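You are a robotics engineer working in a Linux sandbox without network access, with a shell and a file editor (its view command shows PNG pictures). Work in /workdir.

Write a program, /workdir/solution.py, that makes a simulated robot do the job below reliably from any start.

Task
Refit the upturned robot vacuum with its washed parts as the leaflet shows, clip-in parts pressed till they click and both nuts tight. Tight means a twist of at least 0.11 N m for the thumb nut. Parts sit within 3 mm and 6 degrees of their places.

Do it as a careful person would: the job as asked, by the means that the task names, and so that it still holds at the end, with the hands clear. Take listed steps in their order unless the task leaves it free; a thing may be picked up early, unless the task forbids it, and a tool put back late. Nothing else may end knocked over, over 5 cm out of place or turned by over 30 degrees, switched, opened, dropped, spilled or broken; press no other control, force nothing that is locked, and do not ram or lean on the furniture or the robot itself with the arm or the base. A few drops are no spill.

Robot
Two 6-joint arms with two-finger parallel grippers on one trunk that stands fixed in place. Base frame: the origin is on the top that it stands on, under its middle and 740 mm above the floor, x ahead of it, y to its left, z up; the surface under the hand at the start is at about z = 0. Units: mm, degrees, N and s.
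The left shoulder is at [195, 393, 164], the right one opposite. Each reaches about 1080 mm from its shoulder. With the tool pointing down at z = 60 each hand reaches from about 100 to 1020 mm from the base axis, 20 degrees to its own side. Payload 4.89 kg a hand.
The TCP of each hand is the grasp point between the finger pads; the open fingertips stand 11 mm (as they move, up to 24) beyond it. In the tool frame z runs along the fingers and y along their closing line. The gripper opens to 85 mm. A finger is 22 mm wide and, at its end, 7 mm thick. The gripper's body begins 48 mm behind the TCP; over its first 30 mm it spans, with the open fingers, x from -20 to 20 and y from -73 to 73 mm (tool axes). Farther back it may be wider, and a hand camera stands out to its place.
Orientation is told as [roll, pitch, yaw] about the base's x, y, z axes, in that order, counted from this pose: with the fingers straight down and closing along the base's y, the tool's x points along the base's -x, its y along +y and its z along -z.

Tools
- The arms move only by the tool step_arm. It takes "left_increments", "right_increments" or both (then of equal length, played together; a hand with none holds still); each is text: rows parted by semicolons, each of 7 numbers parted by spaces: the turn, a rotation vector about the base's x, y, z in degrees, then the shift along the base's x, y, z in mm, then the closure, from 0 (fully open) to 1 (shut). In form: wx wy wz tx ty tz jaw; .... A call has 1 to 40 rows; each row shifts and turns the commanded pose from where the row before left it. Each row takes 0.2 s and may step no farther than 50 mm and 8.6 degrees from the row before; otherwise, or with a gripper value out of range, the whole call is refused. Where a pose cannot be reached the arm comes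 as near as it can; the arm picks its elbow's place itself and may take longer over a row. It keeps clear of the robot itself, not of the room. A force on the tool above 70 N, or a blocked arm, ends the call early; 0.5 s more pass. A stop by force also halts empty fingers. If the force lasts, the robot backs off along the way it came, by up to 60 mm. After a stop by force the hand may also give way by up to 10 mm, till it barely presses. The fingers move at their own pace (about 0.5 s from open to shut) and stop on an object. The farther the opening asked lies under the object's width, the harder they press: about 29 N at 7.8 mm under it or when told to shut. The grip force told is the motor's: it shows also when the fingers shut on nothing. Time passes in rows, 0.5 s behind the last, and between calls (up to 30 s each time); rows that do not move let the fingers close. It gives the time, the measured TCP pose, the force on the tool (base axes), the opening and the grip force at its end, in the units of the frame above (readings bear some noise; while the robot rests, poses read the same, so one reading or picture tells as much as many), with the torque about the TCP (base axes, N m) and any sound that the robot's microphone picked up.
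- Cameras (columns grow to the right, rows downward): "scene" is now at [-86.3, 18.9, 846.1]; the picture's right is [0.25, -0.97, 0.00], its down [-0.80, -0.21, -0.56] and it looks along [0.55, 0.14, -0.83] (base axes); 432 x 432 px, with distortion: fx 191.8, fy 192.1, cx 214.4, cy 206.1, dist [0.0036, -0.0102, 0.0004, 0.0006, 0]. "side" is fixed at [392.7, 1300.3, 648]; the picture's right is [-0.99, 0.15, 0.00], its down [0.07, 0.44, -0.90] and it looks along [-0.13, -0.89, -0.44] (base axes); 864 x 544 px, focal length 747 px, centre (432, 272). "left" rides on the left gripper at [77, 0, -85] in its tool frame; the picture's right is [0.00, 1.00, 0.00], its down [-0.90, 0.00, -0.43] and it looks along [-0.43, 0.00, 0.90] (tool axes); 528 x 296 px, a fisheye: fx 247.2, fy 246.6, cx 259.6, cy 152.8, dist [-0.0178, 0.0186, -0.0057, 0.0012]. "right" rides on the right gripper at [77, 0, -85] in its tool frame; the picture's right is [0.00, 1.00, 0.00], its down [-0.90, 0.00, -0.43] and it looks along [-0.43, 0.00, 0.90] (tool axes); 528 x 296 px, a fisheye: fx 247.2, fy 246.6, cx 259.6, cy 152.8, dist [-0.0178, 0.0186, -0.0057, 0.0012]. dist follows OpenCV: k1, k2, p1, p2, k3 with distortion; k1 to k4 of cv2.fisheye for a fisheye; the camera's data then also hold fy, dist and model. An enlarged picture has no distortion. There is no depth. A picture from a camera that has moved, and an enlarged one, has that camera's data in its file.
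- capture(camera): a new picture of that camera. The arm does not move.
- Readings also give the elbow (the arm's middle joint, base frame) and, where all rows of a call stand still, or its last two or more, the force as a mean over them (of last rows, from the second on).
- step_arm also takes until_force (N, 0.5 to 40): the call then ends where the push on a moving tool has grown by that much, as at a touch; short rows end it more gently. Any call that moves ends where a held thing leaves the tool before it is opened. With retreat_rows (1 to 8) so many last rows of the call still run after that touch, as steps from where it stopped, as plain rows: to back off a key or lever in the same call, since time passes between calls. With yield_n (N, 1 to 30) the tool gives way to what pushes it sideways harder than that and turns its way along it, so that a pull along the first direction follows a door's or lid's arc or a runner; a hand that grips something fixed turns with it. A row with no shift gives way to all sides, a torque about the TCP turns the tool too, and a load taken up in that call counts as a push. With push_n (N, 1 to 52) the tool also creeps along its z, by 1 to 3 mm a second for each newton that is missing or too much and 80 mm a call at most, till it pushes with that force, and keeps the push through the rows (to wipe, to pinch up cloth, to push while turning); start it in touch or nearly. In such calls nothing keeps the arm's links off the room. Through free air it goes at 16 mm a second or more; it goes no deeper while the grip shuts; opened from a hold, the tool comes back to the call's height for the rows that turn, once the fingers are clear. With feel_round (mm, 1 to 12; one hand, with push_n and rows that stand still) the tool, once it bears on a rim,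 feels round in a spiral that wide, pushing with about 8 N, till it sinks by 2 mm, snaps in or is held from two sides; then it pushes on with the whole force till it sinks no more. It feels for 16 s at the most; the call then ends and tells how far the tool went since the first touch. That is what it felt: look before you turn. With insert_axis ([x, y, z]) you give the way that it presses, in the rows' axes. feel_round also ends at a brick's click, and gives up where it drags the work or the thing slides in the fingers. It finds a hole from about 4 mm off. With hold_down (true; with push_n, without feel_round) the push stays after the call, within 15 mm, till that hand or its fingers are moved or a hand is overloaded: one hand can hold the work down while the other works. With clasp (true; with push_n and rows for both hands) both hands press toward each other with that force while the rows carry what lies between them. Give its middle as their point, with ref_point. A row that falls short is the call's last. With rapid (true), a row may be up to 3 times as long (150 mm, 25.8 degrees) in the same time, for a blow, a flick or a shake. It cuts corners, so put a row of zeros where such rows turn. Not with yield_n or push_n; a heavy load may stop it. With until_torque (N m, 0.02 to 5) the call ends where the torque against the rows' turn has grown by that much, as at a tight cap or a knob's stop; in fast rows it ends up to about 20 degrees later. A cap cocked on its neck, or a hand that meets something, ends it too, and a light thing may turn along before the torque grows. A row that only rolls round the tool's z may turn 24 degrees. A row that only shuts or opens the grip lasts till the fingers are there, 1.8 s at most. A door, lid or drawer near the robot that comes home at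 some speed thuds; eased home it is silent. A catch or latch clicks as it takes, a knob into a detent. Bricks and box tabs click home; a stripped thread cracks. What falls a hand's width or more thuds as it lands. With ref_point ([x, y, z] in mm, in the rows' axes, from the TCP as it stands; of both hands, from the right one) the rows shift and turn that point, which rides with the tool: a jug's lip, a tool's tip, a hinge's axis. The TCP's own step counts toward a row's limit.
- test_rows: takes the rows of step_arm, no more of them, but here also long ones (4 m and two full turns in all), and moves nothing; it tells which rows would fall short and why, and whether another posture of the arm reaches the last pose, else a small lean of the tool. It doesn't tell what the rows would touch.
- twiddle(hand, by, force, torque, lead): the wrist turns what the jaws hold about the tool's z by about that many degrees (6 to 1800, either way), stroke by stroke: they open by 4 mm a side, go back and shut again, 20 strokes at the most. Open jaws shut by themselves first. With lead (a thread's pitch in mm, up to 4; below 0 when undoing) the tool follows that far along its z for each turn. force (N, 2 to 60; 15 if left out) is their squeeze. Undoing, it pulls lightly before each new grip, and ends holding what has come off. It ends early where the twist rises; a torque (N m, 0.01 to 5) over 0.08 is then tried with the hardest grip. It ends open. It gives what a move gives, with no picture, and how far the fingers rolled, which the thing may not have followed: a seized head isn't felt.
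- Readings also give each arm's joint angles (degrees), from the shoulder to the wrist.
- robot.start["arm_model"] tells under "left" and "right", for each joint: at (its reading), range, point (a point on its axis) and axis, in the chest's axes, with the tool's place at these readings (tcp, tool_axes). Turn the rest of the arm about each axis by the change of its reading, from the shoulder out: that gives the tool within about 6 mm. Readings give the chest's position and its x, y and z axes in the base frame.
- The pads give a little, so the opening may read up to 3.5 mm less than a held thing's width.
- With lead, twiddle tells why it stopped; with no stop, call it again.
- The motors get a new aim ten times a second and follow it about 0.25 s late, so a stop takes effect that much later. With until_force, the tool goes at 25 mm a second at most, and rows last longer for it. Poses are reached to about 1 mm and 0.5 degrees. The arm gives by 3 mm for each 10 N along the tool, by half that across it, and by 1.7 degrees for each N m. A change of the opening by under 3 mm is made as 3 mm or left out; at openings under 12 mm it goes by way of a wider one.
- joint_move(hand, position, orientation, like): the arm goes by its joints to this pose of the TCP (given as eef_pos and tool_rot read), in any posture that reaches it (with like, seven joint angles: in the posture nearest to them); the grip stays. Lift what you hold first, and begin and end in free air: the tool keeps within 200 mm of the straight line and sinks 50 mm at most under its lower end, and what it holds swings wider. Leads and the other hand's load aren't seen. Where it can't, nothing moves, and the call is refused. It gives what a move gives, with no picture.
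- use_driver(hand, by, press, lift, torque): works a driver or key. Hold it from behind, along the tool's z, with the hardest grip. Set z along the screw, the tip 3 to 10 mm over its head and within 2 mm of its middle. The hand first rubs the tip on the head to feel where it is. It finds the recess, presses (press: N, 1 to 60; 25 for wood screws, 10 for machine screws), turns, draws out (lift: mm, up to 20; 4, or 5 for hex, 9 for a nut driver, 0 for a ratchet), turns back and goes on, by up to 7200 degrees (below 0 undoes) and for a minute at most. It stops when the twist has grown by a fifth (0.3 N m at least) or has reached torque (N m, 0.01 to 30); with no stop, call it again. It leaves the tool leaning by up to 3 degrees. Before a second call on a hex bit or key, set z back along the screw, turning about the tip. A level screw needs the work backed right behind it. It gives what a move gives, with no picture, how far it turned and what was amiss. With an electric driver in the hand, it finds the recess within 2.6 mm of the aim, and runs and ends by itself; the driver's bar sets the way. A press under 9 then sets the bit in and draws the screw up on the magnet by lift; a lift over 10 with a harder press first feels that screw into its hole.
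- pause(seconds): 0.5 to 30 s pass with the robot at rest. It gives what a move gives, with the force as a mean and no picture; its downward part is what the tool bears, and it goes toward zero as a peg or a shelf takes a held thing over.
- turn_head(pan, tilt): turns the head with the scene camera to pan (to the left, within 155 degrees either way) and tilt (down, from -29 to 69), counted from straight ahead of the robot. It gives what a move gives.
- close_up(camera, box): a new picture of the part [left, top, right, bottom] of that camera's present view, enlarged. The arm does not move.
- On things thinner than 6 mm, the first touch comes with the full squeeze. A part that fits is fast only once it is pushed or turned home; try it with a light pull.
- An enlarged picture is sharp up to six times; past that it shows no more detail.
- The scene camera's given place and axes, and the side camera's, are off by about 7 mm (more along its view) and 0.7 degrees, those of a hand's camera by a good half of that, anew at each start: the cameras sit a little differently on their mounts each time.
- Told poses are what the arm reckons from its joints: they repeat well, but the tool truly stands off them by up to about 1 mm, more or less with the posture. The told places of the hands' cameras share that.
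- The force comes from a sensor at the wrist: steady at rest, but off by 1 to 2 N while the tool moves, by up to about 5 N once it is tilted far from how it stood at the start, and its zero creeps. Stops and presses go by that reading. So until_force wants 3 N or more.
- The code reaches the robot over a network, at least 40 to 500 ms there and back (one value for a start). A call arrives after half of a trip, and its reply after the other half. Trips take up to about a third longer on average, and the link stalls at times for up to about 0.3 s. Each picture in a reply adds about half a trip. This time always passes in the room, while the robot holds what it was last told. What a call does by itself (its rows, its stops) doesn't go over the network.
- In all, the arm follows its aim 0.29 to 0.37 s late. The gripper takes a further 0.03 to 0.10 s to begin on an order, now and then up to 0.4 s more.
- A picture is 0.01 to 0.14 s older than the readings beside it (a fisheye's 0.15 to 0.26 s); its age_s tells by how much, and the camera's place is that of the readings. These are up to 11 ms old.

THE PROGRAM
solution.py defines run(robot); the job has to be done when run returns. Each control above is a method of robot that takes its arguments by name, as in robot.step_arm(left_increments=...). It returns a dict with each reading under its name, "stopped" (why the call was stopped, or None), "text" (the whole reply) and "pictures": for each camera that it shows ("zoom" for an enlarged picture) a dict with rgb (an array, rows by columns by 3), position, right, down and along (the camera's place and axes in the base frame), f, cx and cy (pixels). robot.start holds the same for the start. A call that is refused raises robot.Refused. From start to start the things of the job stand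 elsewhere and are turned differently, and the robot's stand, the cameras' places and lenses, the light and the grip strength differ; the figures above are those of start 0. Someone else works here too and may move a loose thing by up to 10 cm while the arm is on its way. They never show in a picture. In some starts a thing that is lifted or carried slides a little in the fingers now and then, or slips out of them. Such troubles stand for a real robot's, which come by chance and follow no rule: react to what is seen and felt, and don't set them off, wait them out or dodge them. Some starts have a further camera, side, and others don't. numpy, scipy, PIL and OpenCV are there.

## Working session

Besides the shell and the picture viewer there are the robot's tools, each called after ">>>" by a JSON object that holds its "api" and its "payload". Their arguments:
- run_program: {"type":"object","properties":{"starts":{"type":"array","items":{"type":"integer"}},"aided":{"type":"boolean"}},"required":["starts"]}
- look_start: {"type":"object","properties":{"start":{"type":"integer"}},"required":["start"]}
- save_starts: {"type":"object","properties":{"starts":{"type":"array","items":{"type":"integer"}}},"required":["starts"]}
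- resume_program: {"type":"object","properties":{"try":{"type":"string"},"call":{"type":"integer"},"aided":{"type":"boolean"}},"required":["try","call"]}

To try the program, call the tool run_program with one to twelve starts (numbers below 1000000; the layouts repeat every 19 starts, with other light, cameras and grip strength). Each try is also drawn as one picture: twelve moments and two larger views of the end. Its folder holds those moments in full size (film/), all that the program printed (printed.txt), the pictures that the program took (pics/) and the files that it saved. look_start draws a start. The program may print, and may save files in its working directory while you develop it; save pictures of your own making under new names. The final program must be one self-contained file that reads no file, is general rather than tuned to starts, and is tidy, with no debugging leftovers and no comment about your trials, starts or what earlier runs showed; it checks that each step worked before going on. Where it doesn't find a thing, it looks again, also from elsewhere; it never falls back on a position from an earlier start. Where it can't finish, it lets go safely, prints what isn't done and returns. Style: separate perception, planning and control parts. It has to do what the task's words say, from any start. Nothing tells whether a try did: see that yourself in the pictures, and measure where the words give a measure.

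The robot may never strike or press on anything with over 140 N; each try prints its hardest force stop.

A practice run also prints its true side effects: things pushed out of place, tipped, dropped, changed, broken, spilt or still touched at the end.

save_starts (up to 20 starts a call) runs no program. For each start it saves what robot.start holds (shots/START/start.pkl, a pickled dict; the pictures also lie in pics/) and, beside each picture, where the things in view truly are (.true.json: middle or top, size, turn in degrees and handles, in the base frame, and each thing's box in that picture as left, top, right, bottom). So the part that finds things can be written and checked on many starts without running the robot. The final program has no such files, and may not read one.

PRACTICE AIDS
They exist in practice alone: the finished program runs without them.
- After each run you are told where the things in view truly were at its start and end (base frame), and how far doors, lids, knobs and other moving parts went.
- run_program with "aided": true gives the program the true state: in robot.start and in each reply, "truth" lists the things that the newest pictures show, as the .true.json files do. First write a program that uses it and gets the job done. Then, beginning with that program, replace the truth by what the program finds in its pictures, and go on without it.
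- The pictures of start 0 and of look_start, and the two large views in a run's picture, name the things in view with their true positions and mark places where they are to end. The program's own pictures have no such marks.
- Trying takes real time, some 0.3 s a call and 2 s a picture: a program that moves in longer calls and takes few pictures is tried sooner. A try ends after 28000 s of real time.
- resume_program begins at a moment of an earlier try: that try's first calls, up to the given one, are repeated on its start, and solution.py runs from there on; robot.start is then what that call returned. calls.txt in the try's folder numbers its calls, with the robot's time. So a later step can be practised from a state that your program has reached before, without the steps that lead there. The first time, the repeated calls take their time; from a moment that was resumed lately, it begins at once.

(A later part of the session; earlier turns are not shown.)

```bash
cd /workdir && cat src/30_perception.py src/40_planning.py
```

```text
# ======================================================================================
# Perception
# ======================================================================================

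DIRECTIONS = 8      # edge directions told apart in a search
RESTING = np.array([20, 20, 0.6, 0.2, 0.2, 10])     # how far a resting thing may be from a first guess


def camera_pose(picture):
    pose = np.eye(4)
    u, _, vt = np.linalg.svd(np.array([picture["right"], picture["down"], picture["along"]]).T)
    pose[:3, :3], pose[:3, 3] = u @ vt, picture["position"]
    return pose


@dataclass
class Fit:
    pose: np.ndarray
    support: float      # share of the outline in view that shows as edges
    amount: float       # number of outline points that do
    colour: float = 1.0

    @property
    def quality(self):
        return self.support * np.sqrt(self.colour) * min(1.0, self.amount / 20)


class View:
    """An enlarged picture from a hand's camera."""

    def __init__(self, picture, mount, distance, blockers):
        self.told = camera_pose(picture)
        self.camera = self.told @ twist(mount)
        self.focal, self.centre = picture["f"], np.array([picture["cx"], picture["cy"]]) - 0.5
        self.image = cv2.GaussianBlur(picture["rgb"].astype(np.float32), (0, 0), 0.8)
        self.size = np.array(self.image.shape[1::-1])
        self.scale = self.focal / distance
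        self.blockers = list(blockers)      # shapes, with their poses, that stand before the camera
        self._likeness = {}

    @property
    def eye(self):
        return self.camera[:3, 3]

    def pixels(self, points):
        """Where points given in the camera's frame show."""
        return points[..., :2] / np.maximum(points[..., 2:], 1.0) * self.focal + self.centre

    def inside(self, pixels, margin=5):
        return ((pixels > margin) & (pixels < self.size - 1 - margin)).all(-1)

    def free(self, points):
        """Which points of the room are in the picture and not behind a blocker."""
        seen = self.inside(self.pixels(carry(invert(self.camera), points)))
        for shape, pose in self.blockers:
            back = invert(pose)
            seen &= ~shape.hides(carry(back, points), carry(back, self.eye), 1.2)
        return seen

    def outline(self, shape, pose):
        points, tangents, weights = shape.outline(carry(invert(pose), self.eye))
        seen = self.free(carry(pose, points))
        return points[seen], tangents[seen], weights[seen]

    def normals(self, points, tangents):
        """Directions in the picture across edges that are given in the camera's frame."""
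        return unit(self.pixels(points + 0.1 * tangents) - self.pixels(points))[:, ::-1] * [1, -1]

    def edges_near(self, pixels, normals, reach):
        """The likeliest edge within reach across each pixel, and its contrast."""
        steps = np.arange(-np.ceil(reach) - 1, np.ceil(reach) + 1.1, 0.5)
        across = pixels[:, None] + normals[:, None] * steps[:, None]
        profile = 0
        for along in (-3, -1.5, 0, 1.5, 3):
            at = (across + along * normals[:, None, ::-1] * [1, -1]).astype(np.float32)
            profile = profile + cv2.remap(self.image, at[..., 0], at[..., 1], cv2.INTER_LINEAR,
                                          borderMode=cv2.BORDER_REPLICATE) / 5
        slope = np.linalg.norm(profile[:, 2:] - profile[:, :-2], axis=2)
        before, here, after = slope[:, :-2], slope[:, 1:-1], slope[:, 2:]
        contrast = here / (profile[:, 2:-2].mean(2) + 25) * ((here > before) & (here >= after))
        best = (np.sqrt(contrast) * np.exp(-0.5 * (steps[2:-2] / (0.6 * reach)) ** 2)).argmax(1)
        at = np.arange(len(best)), best
        between = 0.25 * (before[at] - after[at]) / np.minimum(before[at] - 2 * here[at] + after[at], -1e-6)
        return pixels + normals * (steps[2:-2][best] + np.clip(between, -0.5, 0.5))[:, None], contrast[at]

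    @cached_property
    def ridges(self):
        """For each direction, how surely an edge runs close by."""
        light = self.image.mean(2, keepdims=True) + 25
        du, dv = (cv2.Sobel(self.image, cv2.CV_32F, a, 1 - a) / (8 * light) for a in (1, 0))
        field = cv2.GaussianBlur(np.dstack([(du * du - dv * dv).sum(2), (2 * du * dv).sum(2)]), (0, 0), 0.8)
        power = np.linalg.norm(field, axis=2) + 1e-9
        strength = power / (power + 0.03 ** 2) * (power / cv2.dilate(power, np.ones((3, 3)))) ** 4
        width = 2 * int(round(1.2 * self.scale)) + 1
        kernel = cv2.getStructuringElement(cv2.MORPH_ELLIPSE, (width, width))
        layers = []
        for angle in np.arange(DIRECTIONS) * 2 * np.pi / DIRECTIONS:
            agreement = np.maximum(field @ np.float32([np.cos(angle), np.sin(angle)]) / power, 0) ** 3
            layers.append(cv2.GaussianBlur(cv2.dilate(strength * agreement, kernel), (0, 0), 0.6 * self.scale))
        return np.array(layers)

    @cached_property
    def tone(self):
        """Brightness, red over green and blue over green, all against the picture's grey."""
        logs = np.log(cv2.GaussianBlur(self.image, (0, 0), 1.0) + 8)
        sample = logs[::4, ::4].reshape(-1, 3)
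        logs -= np.median(sample[sample.min(1) >= np.percentile(sample.min(1), 45)], axis=0)
        return np.dstack([logs.mean(2), logs[..., 0] - logs[..., 1], logs[..., 2] - logs[..., 1]])

    def likeness(self, colour):
        if colour not in self._likeness:
            leeway = 0.1 + 0.3 * np.hypot(*colour[1:])
            gap = (self.tone - colour) / (0.4, leeway, leeway)
            self._likeness[colour] = np.exp(-0.5 * (gap ** 2).sum(2))
        return self._likeness[colour]

    def sample(self, layers, which, points, offsets):
        """Values of the layers where the points show after each offset; all in the camera's frame."""
        x, y, z = (np.float32(points[:, i]) + np.float32(offsets[:, i, None]) for i in range(3))
        z = np.float32(self.focal) / np.maximum(z, 1)
        u = np.clip(x * z + np.float32(self.centre[0] + 0.5), 0, self.size[0] - 1).astype(np.int32)
        v = np.clip(y * z + np.float32(self.centre[1] + 0.5), 0, self.size[1] - 1).astype(np.int32)
        return layers.ravel()[(which * self.size[1] + v) * self.size[0] + u]

    def colour_match(self, shape, pose, offsets=np.zeros((1, 3))):
        """How well the shape's colours show at the pose, shifted by each offset."""
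        back, values = invert(self.camera), []
        for colour, spots in shape.spots:
            points = carry(pose, spots)
            if len(offsets) == 1:
                points = points[self.free(points)]
            values.append(self.sample(self.likeness(colour), 0, carry(back, points), offsets @ back[:3, :3].T))
        values = np.hstack(values + [np.full((len(offsets), 1), 0.8)])
        return values.mean(1)

    def match(self, shape, pose, offsets, masked=False):
        """How well the shape shows at the pose, shifted by each offset."""
        points, tangents, weights = (self.outline(shape, pose) if masked
                                     else shape.outline(carry(invert(pose), self.eye)))
        if len(points) < 8:
            return np.zeros(len(offsets))
        some = np.linspace(0, len(points) - 1, min(len(points), 80)).astype(int)
        back = invert(self.camera)
        seen = back @ pose
        points, weights = carry(seen, points[some]), weights[some]
        normals = self.normals(points, tangents[some] @ seen[:3, :3].T)
        which = np.round(np.arctan2(normals[:, 1], normals[:, 0]) * DIRECTIONS / np.pi).astype(int) % DIRECTIONS
        edges = self.sample(self.ridges, which, points, offsets @ back[:3, :3].T) @ weights / weights.sum()
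        return edges * np.sqrt(self.colour_match(shape, pose, offsets))


class Trace:
    """A shape's outline, paired with the edges found near it in one view."""

    def __init__(self, view, shape, pose, reach):
        self.view = view
        self.points, tangents, self.weights = view.outline(shape, pose)
        self.count = self.weights.sum()
        if not len(self.points):
            self.found = self.normals = np.zeros((0, 2))
            self.scale = 1.0
            return
        seen = invert(view.camera) @ pose
        points = carry(seen, self.points)
        self.scale = view.focal / np.median(points[:, 2])
        self.normals = view.normals(points, tangents @ seen[:3, :3].T)
        self.found, contrast = view.edges_near(view.pixels(points), self.normals, max(2.0, reach * self.scale))
        self.weights = self.weights * np.clip((contrast - 0.015) / 0.03, 0, 1)

    def misfit(self, seen):
        """Distances in mm from the outline to its edges, for a pose in the camera's frame."""
        return ((self.view.pixels(carry(seen, self.points)) - self.found) * self.normals).sum(1) / self.scale

    def fit(self, pose):
        close = np.abs(self.misfit(invert(self.view.camera) @ pose)) < 0.35 + 0.6 / self.scale
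        amount = (self.weights * close).sum()
        return Fit(pose, amount / max(self.count, 1e-6), amount)


def adjust(traces, seen_from, values, spreads, reach):
    """One robust least-squares step; seen_from(values) gives each trace's pose in its camera's frame."""
    def misfit(v):
        return np.concatenate([trace.misfit(pose) for trace, pose in zip(traces, seen_from(v))])

    start = misfit(values)
    slopes = np.array([(misfit(values + 1e-3 * e) - start) / 1e-3 for e in np.eye(len(values))]).T
    trust = np.concatenate([trace.weights for trace in traces]) / 0.4 ** 2
    step = np.zeros(len(values))
    for _ in range(4):
        weights = trust / (1 + ((start + slopes @ step) / max(0.15, 0.25 * reach)) ** 2)
        step = -np.linalg.solve(slopes.T @ (slopes * weights[:, None]) + np.diag(1 / spreads ** 2),
                                slopes.T @ (weights * start) + values / spreads ** 2)
    return values + step


def refine(view, shape, guess, spreads=RESTING, frame=None, reaches=(3, 2, 1.2, 0.8), start=None):
    """Fits the shape's pose to the picture's edges. The spreads count in the axes of the frame."""
    frame = shift(*guess[:3, 3]) if frame is None else frame
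    rest, back = invert(frame) @ guess, invert(view.camera)
    values = np.zeros(6) if start is None else difference(np.eye(4), invert(frame) @ start @ invert(rest))
    for reach in reaches:
        trace = Trace(view, shape, frame @ twist(values) @ rest, reach)
        values = adjust([trace], lambda v: [back @ frame @ twist(v) @ rest], values, spreads, reach)
    fit = trace.fit(frame @ twist(values) @ rest)
    fit.colour = view.colour_match(shape, fit.pose)[0]
    return fit


def peaks(found, count, apart, pose_of=lambda item: item):
    """The best of the scored items, no two closer than the given distance."""
    best = []
    for _, item in sorted(found, key=lambda pair: -pair[0]):
        if all(np.linalg.norm(pose_of(item)[:3, 3] - pose_of(other)[:3, 3]) > apart for other in best):
            best.append(item)
            if len(best) == count:
                break
    return best


def search(view, shape, period, centre, span, count=5, yaw=0.0):
    """Fits of a shape that rests on the level of the centre, within the span round it; best first."""
    pitch, tile = 2.5, 80
    steps = np.arange(-tile / 2, tile / 2, pitch)
    offsets = np.array(grid(steps, steps, 0))
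    turns = yaw + np.linspace(0, period, int(np.radians(period) * shape.radius / 3.5) + 1, endpoint=False)
    tiles = np.arange(-np.ceil(span / tile - 0.5), np.ceil(span / tile - 0.5) + 1) * tile
    found = []
    for middle in centre + np.array(grid(tiles, tiles, 0)):
        pixels = view.pixels(carry(invert(view.camera), middle + offsets))
        some = offsets[view.inside(pixels) & (np.abs(middle + offsets - centre).max(1) <= span)]
        for turn in turns if len(some) > 1 else ():
            pose = shift(*middle) @ spin(Z, turn)
            scores = view.match(shape, pose, some)
            found += [(scores[i], shift(*some[i]) @ pose) for i in np.argsort(-scores)[:3 if period else 60]]
    fits = [refine(view, shape, pose) for pose in peaks(found, 12, 6)]
    return peaks([(fit.quality, fit) for fit in fits], count, 18, lambda fit: fit.pose)


def calibrate(views, poses, shape):
    """A camera's error on its mount, from views of the vacuum and its pose in each of them."""
    told, vacuum = [view.told for view in views], raised(level(poses[0]), -poses[0][2, 3])
    spreads = np.r_[[5, 5, 5, 0.6, 0.6, 0.6], [20, 20, 0.5, 0.05, 0.05, 5],
                    np.tile([0.4, 0.4, 0.4, 0.08, 0.08, 0.08], len(views))]

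    def seen_from(v):
        return [invert(stepped(camera @ twist(v[:6]), v[12 + 6 * i:18 + 6 * i])) @ stepped(vacuum, v[6:12])
                for i, camera in enumerate(told)]

    traces = [Trace(view, shape, pose, 0.8) for view, pose in zip(views, poses)]
    values = np.zeros(len(spreads))
    for reach in (40, 10, 3, 1, 0.6, 0.6):
        values = adjust(traces, seen_from, values, spreads, reach)
    strays = np.abs(values[12:]).reshape(-1, 6)[:, :3].max()
    return values[:6], level(stepped(vacuum, values[6:12])), strays


def find_held(view, kind, expected, tool):
    """The pose of a part in the fingers, which may have slid from where it is expected."""
    frame = tool @ shift(z=fingertip(kind.grip.width) - 5)
    found = []
    offsets = np.array([(x, 0, z) for x in np.arange(-14, 15, 1.5) for z in np.arange(-4, 20, 1.5)]) @ tool[:3, :3].T
    for turn in range(-40, 41, 4):
        pose = frame @ spin(Y, turn) @ invert(frame) @ expected
        scores = view.match(kind.shape, pose, offsets, masked=True)
        found.append((scores.max(), shift(*offsets[scores.argmax()]) @ pose))
    loose = np.array([8, 0.6, 8, 0.8, 15, 0.8])
    starts = [expected] + peaks(found, 4, 1.0)
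    fits = [refine(view, kind.shape, expected, loose, frame, (2, 1.2, 0.8, 0.8), start) for start in starts]
    best = max(fits, key=lambda fit: fit.support)
    firm = refine(view, kind.shape, expected, np.array([1, 0.4, 0.15, 0.25, 0.3, 0.3]), frame, (2, 1.2, 0.8, 0.8))
    gap = np.abs(difference(firm.pose, best.pose))
    slid = (gap[:3].max() > 1.2 or gap[3:].max() > 1.5) and best.support > firm.support - 0.02
    return best if slid else firm
# ======================================================================================
# Planning
# ======================================================================================

DOWN = spin(Y, 180)     # the tool with its fingers straight down, closing along y
CLEAR = 112.0           # fingers and parts travel with their lowest point this high
SHOULDERS = {"left": np.array([60, 420]), "right": np.array([60, -420])}


def tool_pose(position, yaw=0.0, lean=0.0):
    """A lean tips the wrist away from the camera's side."""
    return shift(*position) @ spin(Z, yaw) @ spin(Y, lean) @ DOWN


def tool_yaw(pose):
    return np.degrees(np.arctan2(-pose[0, 1], pose[1, 1]))


def touching(touch, turn=0.0, lean=0.0):
    """The tool's pose, in a part's frame, that puts the fingertips at their place."""
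    corner = 11 * abs(np.sin(np.radians(lean)))
    return tool_pose(touch.tip + corner * Z, touch.turn + turn, lean) @ shift(z=-fingertip(touch.width))


def symmetries(kind, pose):
    """The poses in which the part looks as it does in this one."""
    return [pose @ spin(Z, turn) for turn in np.arange(0, 360, kind.period or 30)]


def awkwardness(tool):
    """Grows with the tool's lean and as the camera swings away from the robot's side."""
    lean = np.degrees(np.arccos(np.clip(-tool[2, 2], -1, 1)))
    return lean + 0.05 * abs(tool_yaw(tool)) + 10 * (abs(tool_yaw(tool)) > 110)


def tool_choices(kind, touch, pose):
    """Pairs of a part's pose and the tool's pose in its frame, the easiest first."""
    choices = {}
    for part in symmetries(kind, pose):
        for flip in (0, 180):
            for lean in kind.leans:
                hold = touching(touch, flip, lean)
                choices.setdefault(tuple(np.round(part @ hold, 2).ravel()), (part, hold))
    return sorted(choices.values(), key=lambda pair: awkwardness(pair[0] @ pair[1]))


def seat_choices(kind, seat, held):
    """Poses of a held part at its seat, the easiest first; held is its pose in the tool's frame."""
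    if kind.period:
        choices = symmetries(kind, seat)
    else:
        choices = [seat @ spin(Z, turn - tool_yaw(invert(held))) for turn in kind.turns]
    return sorted(choices, key=lambda pose: awkwardness(pose @ invert(held)))


def handier_side(point):
    far = np.linalg.norm(point[:2] - SHOULDERS["right"]) > 870
    cramped = np.linalg.norm(point[:2] - SHOULDERS["left"]) < 265
    return "left" if far and not cramped else "right"


def straight(start, goal, stride, swing, middle_yaw):
    """Poses on the way to the goal; the tool's yaw stays within half a turn of the middle yaw."""
    yaws = [middle_yaw + wrap(tool_yaw(pose) - middle_yaw) for pose in (start, goal)]
    first, last = (stepped(pose, np.r_[0, 0, 0, 0, 0, -yaw]) for pose, yaw in zip((start, goal), yaws))
    change = difference(first, last)
    turn = np.hypot(yaws[1] - yaws[0], np.linalg.norm(change[3:]))
    count = int(np.ceil(max(np.linalg.norm(change[:3]) / stride, turn / swing, 1)))
    return [stepped(stepped(first, t * change), np.r_[0, 0, 0, 0, 0, yaws[0] + t * (yaws[1] - yaws[0])])
            for t in np.arange(1, count + 1) / count]


def over_and_down(start, goal, hang):
    """Corners of a way that crosses above everything; hang is how far things reach below the TCP."""
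    height = CLEAR + hang
    if np.linalg.norm(goal[:2, 3] - start[:2, 3]) < 8 and np.abs(difference(start, goal)[3:]).max() < 8:
        return [goal]
    up, over = (raised(pose, max(0.0, height - pose[2, 3])) for pose in (start, goal))
    return [pose for pose, low in ((up, start), (over, goal)) if low[2, 3] < height] + [goal]


def tool_by_joints(model, chest, joints):
    """The tool's pose for these joint angles."""
    pose = np.eye(4)
    for angle, at, point, axis in zip(joints, model["at"], model["point"], model["axis"]):
        pose = pose @ shift(*point) @ spin(np.array(axis), angle - at) @ invert(shift(*point))
    tool = shift(*model["tcp"])
    tool[:3, :3] = Rotation.from_matrix(np.array(model["tool_axes"]).T).as_matrix()
    return shift(*chest) @ pose @ tool
```

```bash
cd /workdir && cat src/50_control.py dev.py run1.py build.py
```

```text
# ======================================================================================
# Control
# ======================================================================================

WIDEST = 85.0


class Setback(Exception):
    """Something did not go as planned; the step may be tried again."""


class Hand:
    """One arm with its gripper and its camera."""

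    def __init__(self, robot, side):
        self.robot, self.side, self.reply = robot, side, robot.start
        self.aim, self.opening = self.pose, WIDEST      # what the arm and the fingers were last told
        self.middle_yaw = 45 if side == "right" else -20
        self.lens = robot.start["pictures"][side]
        self.socket = invert(self.pose) @ camera_pose(self.lens)
        self.mount = None       # the camera's error on its socket, once measured
        self.hang = 30.0        # how far the fingers or their load reach below the TCP
        self.clicks = 0

    def reading(self, name):
        return self.reply[f"{self.side}_{name}"]

    @property
    def pose(self):
        roll, pitch, yaw = self.reading("tool_rot")
        return shift(*self.reading("eef_pos")) @ spin(Z, yaw) @ spin(Y, pitch) @ spin(X, roll) @ DOWN

    @property
    def width(self):
        return self.reading("grip_width")

    def _way(self, corners, stride, swing):
        poses = [self.aim]
        for corner in corners:
            poses += straight(poses[-1], corner, stride, swing, self.middle_yaw)
        return poses[1:]

    def _rows(self, poses, opening):
        aim, rows = self.aim, []
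        for pose in poses:
            step = np.round(difference(aim, pose), 1)
            aim = stepped(aim, step)
            rows.append(" ".join(f"{v:.1f}" for v in (*step[3:], *step[:3])) + f" {1 - opening / WIDEST:.3f}")
        return {f"{self.side}_increments": "; ".join(rows)}, aim

    def _hear(self, reply):
        self.reply = reply
        self.clicks += "click" in reply["text"].lower()
        if reply["stopped"]:
            self.aim = self.pose
        return reply["stopped"]

    def play(self, poses, **options):
        """Goes through the poses, one in each row. Returns why it was stopped, if it was."""
        for first in range(0, len(poses), 40):
            rows, aim = self._rows(poses[first:first + 40], self.opening)
            reply = self.robot.step_arm(**rows, **options)
            self.aim = aim
            if self._hear(reply):
                return reply["stopped"]
        return None

    def can_go(self, corners, opening=None):
        rows, _ = self._rows(self._way(corners, 1000, 45), self.opening if opening is None else opening)
        return "fall short" not in self.robot.test_rows(**rows)["text"]

    def go(self, *corners, stride=35):
        """Moves through free air and comes to rest."""
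        way = self._way(corners, stride, 8)
        stopped = self.play(way + way[-1:] * 2)
        if stopped or np.abs(difference(self.pose, corners[-1])).max() > 12:
            self.aim = self.pose
            raise Setback(f"the {self.side} arm did not get there: {stopped or 'out of reach'}")
        self.trim(0.8, 0.4)

    def trim(self, distance, angle):
        """Takes out what the tool stands off its aim by more than this."""
        goal = self.aim
        for _ in range(2):
            error = difference(self.aim, self.pose)
            error *= np.abs(error) > np.repeat([distance, angle], 3)
            if error.any():
                self.aim = stepped(self.aim, error)
                self.play(self._way([goal], 10, 4) + [goal])

    def route(self, goal):
        return over_and_down(self.aim, goal, self.hang)

    def travel(self, goal):
        self.go(*self.route(goal))

    def feel(self, legs, force):
        """Moves on by legs of (goal, stride) till the push has grown by the force. Tells whether it did."""
        poses = [self.aim]
        for goal, stride in legs:
            poses += straight(poses[-1], goal, stride, 3, self.middle_yaw)
        stopped = self.play(poses[1:], until_force=force)
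        if stopped:
            here = self.pose[:3, 3]
            nearest = min(poses, key=lambda pose: np.linalg.norm(pose[:3, 3] - here))
            along = unit(poses[-1][:3, 3] - poses[0][:3, 3])
            self.aim = shift(*along * ((here - nearest[:3, 3]) @ along)) @ nearest
        return stopped is not None

    def spread(self, opening):
        self.opening = float(np.clip(opening, 0, WIDEST))
        self.play([self.aim] * 2)

    def swing(self, joints):
        """Goes to a posture along a straight line of joint angles."""
        model, chest = self.robot.start["arm_model"][self.side], self.robot.start["chest position"]
        now = np.array(self.reading("joint angles"))
        poses = [tool_by_joints(model, chest, now + t * (joints - now)) for t in np.linspace(0, 1, 31)]
        offset = difference(poses[0], self.aim)
        self.play(self._way([stepped(pose, offset) for pose in poses[1:]], 45, 8))
        self.aim = self.pose

    def gaze(self, point, distance, yaw, lean):
        """The tool's pose from which the camera sees the point clear of the fingers."""
        tool = tool_pose(ORIGIN, yaw, lean)
        return shift(*(point - carry(tool @ self.socket, distance * unit(Z - 0.12 * Y)))) @ tool

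    def look(self, point, span):
        """An enlarged picture of what lies within the span round the point."""
        x, y, z = carry(invert(self.pose @ self.socket), point)
        distance, lens = np.linalg.norm([x, y, z]), self.lens
        middle = (lens["cx"], lens["cy"]) + lens["f"] * np.arctan2(np.hypot(x, y), z) * unit(np.array([x, y]))
        half = max(44, lens["f"] * np.arctan2(span, distance))
        limit = np.array(lens["rgb"].shape[1::-1]) - 1
        box = np.r_[np.clip(middle - half, 0, limit - 88), np.clip(middle + half, 88, limit)]
        picture = self.robot.close_up(camera=self.side, box=[int(v) for v in box])["pictures"]["zoom"]
        mount = np.zeros(6) if self.mount is None else self.mount
        return View(picture, mount, distance, [(hand_shape(self.width), self.pose)])


class Crew:
    """Both hands. One works at a time while the other keeps out of its way."""

    RIGHT_AWAY = tool_pose((380, -330, 280))
    LEFT_READY = tool_pose((400, 450, 330))
    LEFT_READY_JOINTS = np.array([-28, -25, 0, 112, 87, 90, -28])
    LEFT_AWAY_JOINTS = np.array([75, -45, 0, 90, 45, 90, 0])

    def __init__(self, robot):
        self.hands = {side: Hand(robot, side) for side in ("left", "right")}
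        self.active = None

    def call(self, side):
        """The hand of that side, with the other one out of its way."""
        left, right = self.hands["left"], self.hands["right"]
        if self.active is not self.hands[side]:
            if side == "right":
                left.travel(self.LEFT_READY)
                left.swing(self.LEFT_AWAY_JOINTS)
            elif self.active is right:
                right.travel(self.RIGHT_AWAY)
                left.swing(self.LEFT_READY_JOINTS)
            self.active = self.hands[side]
        return self.active
import pickle, traceback, time as _time
np.set_printoptions(precision=2, suppress=True, linewidth=170)
_N = [0]
def brief(p): return np.r_[p[:3, 3], heading(p)].round(1)
def note(label, view, shape, fit):
    _N[0] += 1
    print("  [%d] %s %s tilt %.1f s%.2f n%.0f c%.2f" % (_N[0], label, brief(fit.pose), tilt(fit.pose), fit.support, fit.amount, fit.colour))
    im = np.ascontiguousarray((255 * (view.image[..., ::-1] / 255.) ** .75).astype(np.uint8))
    t = Trace(view, shape, fit.pose, .8); seen = invert(view.camera) @ fit.pose
    if len(t.points):
        ok = (np.abs(t.misfit(seen)) < .35 + .6 / t.scale) & (t.weights > .05)
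        for u, o in zip(view.pixels(carry(seen, t.points)), ok):
            cv2.circle(im, tuple(int(a * 16) for a in u), 18, (0, 255, 0) if o else (255, 0, 255), -1, cv2.LINE_AA, 4)
    cv2.putText(im, "%d %s s%.2f c%.2f" % (_N[0], label, fit.support, fit.colour), (3, 16), 0, .55, (0, 255, 255), 1)
    cv2.imwrite("n%03d.jpg" % _N[0], im)
    pickle.dump(dict(label=label, pic=view.serial, camera=view.camera, scale=view.scale, pose=fit.pose, hand=view.hand_state, support=fit.support,
                     fitted=len(JOB[0].fitted), vacuum=JOB[0].vacuum), open("n%03d.pkl" % _N[0], "wb"))
_look = Hand.look
def look(self, point, span):
    v = _look(self, point, span); v.serial = self.robot.count; v.hand_state = (self.side, self.width, self.pose); return v
Hand.look = look
class Spy:
    def __init__(s, robot): s.robot, s.start, s.count, s.log = robot, robot.start, 0, open("log.txt", "w"); s.Refused = robot.Refused
    def __getattr__(s, name):
        def call(**kw):
            r = getattr(s.robot, name)(**kw); s.count += 1
            s.log.write("#%d %s %s\n   -> %s\n" % (s.count, name, {k: (v if len(str(v)) < 150 else "%d rows .. %s" % (v.count(";") + 1, v[-50:])) for k, v in kw.items()}, r["text"].replace("\n", " | "))); s.log.flush()
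            s.last = r
            if r.get("stopped") and "as much as was asked" not in r["stopped"]: print("  STOPPED", r["stopped"])
            return r
        return call
JOB = []
def run(robot):
    job = Job(Spy(robot)); JOB.append(job)
    job.start()
    for kind, seat in LEAFLET:
        try:
            job.step(kind, seat)
        except Exception:
            print(traceback.format_exc())
            hand = job.crew.active
            v = hand.look(carry(hand.pose, 100 * Z), 200); note("trouble", v, kind.shape, Fit(np.eye(4), 0, 0))
            if job.load is not None and hand.width > 2 and abs(hand.width - kind.grip.width) < 4: return
            job.load = None; hand.hang = 30; hand.opening = WIDEST
    job.overlook(job.crew.active, carry(job.vacuum, TOP * Z), 300, 170)
import glob,sys
parts=[open(f).read().strip() for f in sorted(glob.glob('/workdir/src/*.py'))]
text='\n\n\n'.join(parts)+'\n'
open('/workdir/core.py','w').write(text)
for extra in sys.argv[1:]: text+='\n\n'+open('/workdir/'+extra).read()
if len(sys.argv)>1 or 'def run(' in text: open('/workdir/solution.py','w').write(text)
```

```bash
cd /workdir && cat src/60_job.py
```

```text
# ======================================================================================
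# The job
# ======================================================================================

BENCH = {"left": np.array([350, 380, TRAY]), "middle": np.array([340, 70, TOP]), "right": np.array([350, -250, TRAY])}


@dataclass
class Load:
    hand: Hand
    kind: Kind
    held: np.ndarray    # the part's pose in the tool's frame
    source: np.ndarray  # where it was taken from


class Job:
    def __init__(self, robot):
        self.robot, self.crew = robot, Crew(robot)
        self.vacuum, self.fitted = None, []
        self.overviews, self.emptied = {}, []
        self.load = None

    # ---- looking

    @property
    def body(self):
        """The vacuum's shape with what has been fitted so far."""
        shape = vacuum_shape()
        for kind, seat in self.fitted:
            shape.add(kind.shape, np.array(seat), TOP + 0.5, 0.3)
        return shape

    def overlook(self, hand, point, distance=370, span=320):
        for yaw, lean in ((0, 20), (0, 0), (90, 0), (-90, 0), (90, -15), (45, 0)):
            pose = hand.gaze(point, distance, yaw, lean)
            if hand.can_go(hand.route(pose)):
                hand.opening = WIDEST if self.load is None else hand.opening
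                hand.travel(pose)
                return hand.look(point, span)
        return None

    def survey(self, side):
        hand = self.crew.active
        view = self.overlook(hand, BENCH[side]) or self.overlook(self.crew.call(side), BENCH[side])
        self.overviews[side] = view
        self.emptied = [(kind, point) for kind, point in self.emptied if np.abs(point - BENCH[side]).max() > 220]

    def find_vacuum(self, hand):
        view = self.overlook(hand, BENCH["middle"], 330)
        fits = search(view, self.body, 360, BENCH["middle"] * [1, 1, 0], 120, 1)
        self.vacuum = level(fits[0].pose)
        note("vacuum", view, self.body, fits[0])

    def calibrate(self, hand):
        body, views, poses = self.body, [], []
        centre = carry(self.vacuum, TOP * Z)
        for yaw, lean, distance in ((-80, 0, 190), (-60, 25, 240), (0, 25, 170), (60, 25, 240), (80, 0, 190)):
            pose = hand.gaze(centre, distance, yaw, lean)
            if not hand.can_go(hand.route(pose)):
                print("no calibration view", yaw)
                continue
            hand.travel(pose)
            view = hand.look(centre, 130)
            fit = search(view, body, 0, self.vacuum[:3, 3], 25, 1, heading(self.vacuum))[0]
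            fit = refine(view, body, fit.pose, np.array([20, 20, 20, 1, 1, 5]))
            note("calibration", view, body, fit)
            views.append(view)
            poses.append(fit.pose)
        hand.mount, self.vacuum, strays = calibrate(views, poses, body)
        print(hand.side, "mount", hand.mount.round(2), "vacuum", brief(self.vacuum), "strays", round(strays, 2))

    def hand_for(self, side):
        hand = self.crew.call(side)
        if hand.mount is None:
            self.calibrate(hand)
        return hand

    def is_loose(self, fit):
        return np.linalg.norm(fit.pose[:2, 3] - self.vacuum[:2, 3]) > 160

    def remembered(self, kind):
        """The best fit of the part in the overviews that has not been visited yet."""
        fits = [(fit, view) for side, view in self.overviews.items()
                for fit in search(view, kind.shape, kind.period, BENCH[side], 200) if self.is_loose(fit)
                and not any(k is kind and np.linalg.norm(p - fit.pose[:3, 3]) < 20 for k, p in self.emptied)]
        fit, view = max(fits, key=lambda pair: pair[0].quality)
        note("rough " + kind.name, view, kind.shape, fit)
        return fit

    def rough_place(self, kind):
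        fit = self.remembered(kind)
        for side in ("left", "right"):
            if fit.quality < 0.5:
                self.survey(side)
                fit = self.remembered(kind)
        self.emptied.append((kind, fit.pose[:3, 3]))
        return fit.pose

    # ---- taking

    @staticmethod
    def lookout(tool, part):
        """The pose above a grip from which the part is looked at."""
        return raised(tool, 72)

    def reach_for(self, hand, kind, pose):
        for part, hold in tool_choices(kind, kind.grip, pose):
            tool = part @ hold
            if hand.can_go(hand.route(self.lookout(tool, part)) + [tool, raised(tool, CLEAR - part[2, 3])], kind.grip.width + 9):
                return part, hold
        return None

    def drag_closer(self, hand, kind, pose):
        """Draws a flat part out from beside the left arm's foot till it can be gripped."""
        pose = max(symmetries(kind, pose), key=lambda p: p[:2, 0] @ (p[:2, 3] - SHOULDERS["left"]))
        distance = next((d for d in (25, 40, 58) if self.reach_for(hand, kind, pose @ shift(d - 4))), 60)
        pull = shift(*distance * pose[:3, 0])
        for offset in (0, -15):
            for lean in (15, 30):
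                for yaw in (-45, -30, -60, 0):
                    point = carry(pose, np.array([8, 0, kind.push.tip[2]])) + offset * Y
                    tool = touching(Touch(point, yaw, 14), 0, lean)
                    if hand.can_go(hand.route(raised(tool, 50)) + [raised(tool, -3), pull @ tool], 14):
                        hand.opening = 14
                        hand.travel(raised(tool, 50))
                        if hand.feel([(raised(tool, 8), 5), (raised(tool, -6), 1)], 3):
                            print("  drag from", hand.pose[2, 3] - tool[2, 3], hand.reading("wrist_force"), distance, yaw, lean)
                            pressed = raised(hand.aim, -2.5)
                            hand.play([pressed] * 2)
                            print("  pressed", hand.reading("wrist_force"))
                            hand.play(hand._way([pull @ pressed], 5, 8))
                            print("  dragged", hand.reading("wrist_force"))
                        hand.go(raised(hand.aim, 50), stride=15)
                        return pull @ pose
        raise Setback(f"no hand reaches the {kind.name}")

    def plan_take(self, kind, pose):
        first = handier_side(pose[:3, 3])
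        for side in (first, "left" if first == "right" else "right"):
            hand = self.hand_for(side)
            plan = self.reach_for(hand, kind, pose)
            if not plan and kind is COVER and side == "right":
                plan = self.reach_for(hand, kind, self.drag_closer(hand, kind, pose))
            if plan:
                return hand, *plan
        raise Setback(f"no hand reaches the {kind.name}")

    def spot(self, hand, kind, pose):
        """Looks for the part where it is expected, then in all that the camera sees from here."""
        centre = pose[:3, 3] * [1, 1, 0] + TRAY * Z
        for span, reach in ((kind.shape.radius + 40, 25), (220, 130)):
            view = hand.look(centre + 15 * Z, span)
            fits = [fit for fit in search(view, kind.shape, kind.period, centre, reach) if self.is_loose(fit)]
            if fits:
                note("spot " + kind.name, view, kind.shape, fits[0])
            if fits and fits[0].quality > 0.5:
                return level(fits[0].pose)
        return None

    def take(self, kind):
        pose = None
        for _ in range(8):
            pose = self.rough_place(kind) if pose is None else pose
            hand, part, hold = self.plan_take(kind, pose)
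            hand.opening = max(kind.grip.width + 12, 60)
            hand.travel(self.lookout(part @ hold, part))
            pose = self.spot(hand, kind, part)
            if pose is None:
                continue
            found = min(symmetries(kind, pose), key=lambda p: abs(wrap(heading(p) - heading(part))))
            if not kind.period:
                found = shift(*pose[:3, 3]) @ spin(Z, heading(part))
            tool = found @ hold
            hand.opening = kind.grip.width + 10
            if np.abs(difference(part, found)).max() > 15 or not hand.can_go([raised(tool, 55), tool]):
                continue
            print("  tool", brief(tool), "lean", round(180 - tilt(tool)), hand.side)
            blocked = hand.feel([(raised(tool, 55), 5), (raised(tool, 6), 5), (tool, 3), (tool, 1)], 5)
            if not blocked:
                view = hand.look(carry(found, 10 * Z), kind.shape.radius + 15)
                fit = refine(view, kind.shape, found, np.array([3, 3, 0.6, 0.2, 0.2, 3]), reaches=(2, 1.2, 0.8))
                note("between " + kind.name, view, kind.shape, fit)
                if fit.support > 0.5:
                    slack = (invert(hand.pose) @ fit.pose @ hold)[:3, 3]
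                    hand.spread(kind.grip.width - kind.squeeze)
                    print("  width", hand.width, "grip", hand.reading("grip_force"), "slack", slack.round(2), "force", hand.reading("wrist_force"))
                    if -kind.squeeze + 1 < hand.width - kind.grip.width < 3 and hand.width > 2:
                        self.load = Load(hand, kind, shift(slack[0], 0, slack[2]) @ invert(hold), found)
                        hand.hang = tool[2, 3] - found[2, 3]
                        hand.go(raised(tool, 20), stride=7)
                        return
                    hand.spread(kind.grip.width + 10)
            print("  blocked" if blocked else "  not between the fingers", hand.pose[2, 3] - tool[2, 3])
            hand.go(raised(hand.aim, self.lookout(tool, found)[2, 3] - hand.aim[2, 3]), stride=15)
        raise Setback(f"could not take the {kind.name}")

    # ---- placing

    def place(self, seat):
        hand, kind, held = self.load.hand, self.load.kind, self.load.held

        def hover_pose(goal):
            tool = goal @ invert(held)
            ahead = unit(-tool[:3, 0] * [1, 1, 0])
            return shift(*20 * ahead) @ raised(tool, max(CLEAR, kind.entry + 40) - goal[2, 3])

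        choices = seat_choices(kind, self.vacuum @ shift(*seat), held)
        goal = next(goal for goal in choices if hand.can_go(hand.route(hover_pose(goal)) + [goal @ invert(held)]))
        on_vacuum = invert(self.vacuum) @ goal
        hand.travel(hover_pose(goal))
        tool = hand.pose
        view = hand.look((carry(tool @ held, 10 * Z) + goal[:3, 3] * [1, 1, 0] + TOP * Z) / 2, max(110, kind.shape.radius + 30))
        fit = find_held(view, kind, tool @ held, tool)
        note("held " + kind.name, view, kind.shape, fit)
        print("  in hand moved", difference(held, invert(tool) @ fit.pose).round(2), "width", hand.width)
        held = invert(tool) @ fit.pose
        view.blockers.append((kind.shape, fit.pose))
        anchor = refine(view, self.body, self.vacuum, np.array([20, 20, 0.5, 0.05, 0.05, 5]))
        note("anchor", view, self.body, anchor)
        self.vacuum = level(anchor.pose)
        goal = self.vacuum @ on_vacuum
        tool = goal @ invert(held)
        depth = kind.entry - seat[2]
        hand.go(raised(tool, depth + 6), stride=15)
        print("  over the seat", difference(raised(tool, depth + 6), hand.pose).round(2))
        tips = carry(tool, np.array([(x, y, fingertip(hand.width)) for x in (-11, 11) for y in (0,)]))[:, 2].min()
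        short = max(0.0, kind.floor + 0.7 + self.vacuum[2, 3] - tips)
        clicks = hand.clicks
        state = lambda: ("#%d" % self.robot.count, difference(tool, hand.pose).round(1), hand.reading("wrist_force"), "clicks", hand.clicks - clicks, hand.width)
        if short:
            stopped = hand.feel([(raised(tool, short), 1.5)], 6)
            print("  lowered short", short, stopped, *state())
        else:
            stopped = hand.feel([(raised(tool, max(depth - 5, 0)), 1.5), (raised(tool, min(4, max(depth - 5, 0))), 3), (raised(tool, -5), 1.5)], 6)
            print("  lowered", stopped, *state())
            if kind is NUT:
                for _ in range(3):
                    r = self.robot.twiddle(hand=hand.side, by=1800, force=15, torque=0.15, lead=1.25)
                    print({k: v for k, v in r.items() if not k.startswith(("left", "right", "chest", "head", "text"))})
                    hand._hear(r)
                    hand.aim = hand.pose
                    print("  twiddled", *state())
                    if r["stopped"] or "rose" in r["text"] or "tight" in r["text"]:
                        break
            else:
                stopped = hand.feel([(raised(hand.aim, -18), 1)], 30)
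                print("  pressed", stopped, *state())
        hand.spread(kind.grip.width + 5)
        self.load = None
        hand.hang = 30
        hand.go(raised(hand.aim, 30), stride=8)
        if kind.push and hand.clicks == clicks and (short or hand.pose[2, 3] - 30 - tool[2, 3] > 1.2):
            part, hold = next(pair for pair in tool_choices(kind, kind.push, goal))
            tool = part @ hold
            hand.opening = kind.push.width
            hand.travel(raised(tool, 30))
            stopped = hand.feel([(raised(tool, 10), 4), (raised(tool, -5), 1.5)], 6)
            print("  touched", stopped, *state())
            stopped = hand.feel([(raised(hand.aim, -18), 1)], 30)
            print("  pushed", stopped, *state())
            hand.go(raised(hand.aim, 30), stride=8)
        hand.opening = 70
        hand.go(raised(hand.aim, 30))
        view = hand.look(goal[:3, 3] * [1, 1, 0] + TOP * Z, 110)
        seated = Shape().add(kind.shape, np.zeros(3), TOP + 0.5 - seat[2] if kind is not BATTERY and kind is not CUP else 30, 1.0)
        fit = refine(view, seated, goal, np.array([3, 3, 3, 1, 1, 3]))
        note("seated " + kind.name, view, seated, fit)
        print("  seated off", difference(goal, fit.pose).round(2))
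        self.fitted.append((kind, seat))

    def start(self):
        self.crew.call("left")
        self.survey("left")
        right = self.crew.call("right")
        self.survey("right")
        self.find_vacuum(right)

    def step(self, kind, seat):
        print("==", kind.name, seat, "#%d" % self.robot.count, "t=%.0f" % self.crew.active.reply["time"])
        self.take(kind)
        self.place(seat)
```

```bash
cd /workdir && sed -n 205,275p runs/015_start0/printed.txt | cut -c1-260
```

```text
  [92] between side brush [460.8 336.3   4.3  -9.3] tilt 0.0 s0.97 n63 c0.45
  width 25.9 grip 22.6 slack [1.05 0.15 0.27] force [-0.6, -1.1, 1.5]
  [93] held side brush [470.8 189.2 131.7  -0.4] tilt 0.3 s0.99 n43 c0.54
  in hand moved [-0.42  0.11 -0.01  0.   -0.02 -0.01] width 25.9
  [94] anchor [360.2 100.8   0.2  -0.2] tilt 0.0 s0.96 n293 c0.80
  over the seat [-0.25  0.28 -0.12 -0.1  -0.12 -0.19]
  lowered True #334 [-0.2 -0.2 -0.1 -0.1 -0.1 -0.2] [0.7, -1.0, 0.7] clicks 0 25.9
  pressed True #335 [ 0.2 -0.1 -1.5 -0.  -0.1 -0.2] [0.7, -0.9, 0.6] clicks 0 25.9
  [95] seated side brush [449.9 189.6  66.   -0.6] tilt 0.2 s0.94 n56 c0.80
  seated off [ 0.34  0.03 -0.26  0.01 -0.18 -0.42]
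== thumb nut (89, -89, 80.5) #339 t=642
  [96] rough thumb nut [304.4 379.4   4.4  -0. ] tilt 0.0 s0.81 n36 c0.78
  [97] spot thumb nut [306.7 383.8   4.7  -0. ] tilt 0.0 s0.60 n29 c0.54
  [98] spot thumb nut [306.8 383.7   4.8  -0. ] tilt 0.0 s0.92 n44 c0.82
  tool [306.8 383.7  31.1 180. ] lean 0 right
  [99] between thumb nut [305.8 383.3   5.6  -0. ] tilt 0.0 s0.71 n34 c0.35
  width 24.8 grip 23.9 slack [ 0.76 -0.55 -1.05] force [-0.2, -1.5, 0.4]
  [100] held thumb nut [467.1  11.5 133.5  -0.4] tilt 0.8 s1.00 n29 c0.35
  in hand moved [ 1.35  0.3  -1.46  0.06 -0.7   0.01] width 24.8
  [101] anchor [360.6 101.    0.5  -0.1] tilt 0.0 s0.96 n293 c0.80
  over the seat [ 0.33 -0.41 -0.54  0.14 -0.1  -0.29]
  lowered True #353 [ 0.  -0.4 12.7  0.1 -0.1 -0.3] [-0.3, -0.1, 0.2] clicks 0 24.5
{'stopped': None, 'time': 725.6, 'fingers rolled': 1020.0, 'strokes': 7, 'pictures': {}}
  twiddled #354 [  -2.7   -0.4   10.5    0.1    0.1 -120.1] [1.2, -1.9, 0.5] clicks 0 37.1
{'stopped': None, 'time': 794.9, 'fingers rolled': 1080.0, 'strokes': 7, 'pictures': {}}
  twiddled #355 [  -2.9   -0.6    7.1    0.7   -0.9 -120.5] [0.4, -0.4, 0.4] clicks 0 35.3
  STOPPED the twist at the wrist rose to the torque asked for
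{'stopped': 'the twist at the wrist rose to the torque asked for', 'time': 819.7, 'fingers rolled': 128.0, 'strokes': 3, 'pictures': {}}
  twiddled #356 [ -3.2  -1.4   6.3   0.3  -1.5 -59.5] [1.1, -1.1, 0.0] clicks 0 35.6
  [102] seated thumb nut [447.7  12.8  85.9  -0.1] tilt 0.4 s0.96 n45 c0.80
  seated off [-1.7   0.95  4.88 -0.25 -0.26  0.  ]
== thumb nut (89, 89, 80.5) #360 t=824
  [103] rough thumb nut [297.5 337.8   4.4  -0. ] tilt 0.0 s0.86 n39 c0.67
  [104] spot thumb nut [299.9 342.2   4.8  -0. ] tilt 0.0 s0.66 n32 c0.54
  [105] spot thumb nut [300.  342.    4.8  -0. ] tilt 0.0 s0.93 n44 c0.86
  tool [300.  342.   31.1 180. ] lean 0 right
  [106] between thumb nut [299.  341.6   5.6  -0. ] tilt 0.0 s0.90 n43 c0.31
  width 24.5 grip 25.6 slack [ 1.45 -0.51 -0.56] force [1.6, -1.4, 3.3]
  [107] held thumb nut [468.9 190.3 132.8   0.2] tilt 0.8 s0.96 n27 c0.41
  in hand moved [ 0.83  0.22 -1.27 -0.03 -0.93  0.01] width 24.5
  [108] anchor [360.3 100.4   0.3  -0.3] tilt 0.0 s0.97 n295 c0.80
  over the seat [ 0.01  0.1  -0.49 -0.17  0.07  0.01]
  lowered True #374 [-0.4  0.1 13.4 -0.2  0.2  0. ] [0.1, -1.7, 0.7] clicks 0 24.5
  STOPPED the force on the tool passed its limit at 448 N (the readings are from after the stop); the commanded pose is now the measured one
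{'stopped': 'the force on the tool passed its limit at 448 N (the readings are from after the stop); the commanded pose is now the measured one', 'time': 848.6, 'the right forearm leant on something, up to 81 N': '', 'heard': 'pop, pop, thud, thud, thud, thud'
  twiddled #375 [ 47.3  -7.  132.3   3.3 -11.7  -4.5] [5.2, -3.3, 3.9] clicks 0 67.7
Traceback (most recent call last):
  File "solution.py", line 1262, in run
    job.step(kind, seat)
    ~~~~~~~~^^^^^^^^^^^^
  File "solution.py", line 1220, in step
    self.place(seat)
    ~~~~~~~~~~^^^^^^
  File "solution.py", line 1190, in place
    hand.go(raised(hand.aim, 30), stride=8)
    ~~~~~~~^^^^^^^^^^^^^^^^^^^^^^^^^^^^^^^^
  File "solution.py", line 851, in go
    raise Setback(f"the {self.side} arm did not get there: {stopped or 'out of reach'}")
<run_path>.Setback: the right arm did not get there: out of reach

  [109] trouble [0. 0. 0. 0.] tilt 0.0 s0.00 n0 c1.00
== mop disc (-79, -97, 48.75) #378 t=852
  [110] rough mop disc [ 319.8 -141.1    4.6   -0. ] tilt 0.0 s0.93 n79 c0.81
  [111] spot mop disc [ 316.5 -145.5    4.2    0. ] tilt 0.0 s0.95 n81 c0.88
  tool [ 316.5 -145.5   54.5  180. ] lean 0 right
  [112] between mop disc [ 316.5 -145.6    4.2   -0. ] tilt 0.0 s0.95 n59 c0.70
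  width 18.0 grip 19.1 slack [ 0.2  -0.35  0.34] force [0.7, -0.5, 0.5]
  [113] held mop disc [300.5   4.2 112.1  -0. ] tilt 0.2 s0.98 n52 c0.69
  in hand moved [-0.07  0.15  0.04 -0.02  0.04  0.  ] width 18.0
  [114] anchor [359.6 100.7   0.3   0.4] tilt 0.0 s0.05 n6 c0.80
  over the seat [-0.03 -0.13  0.36 -0.07 -0.26  0.13]
```

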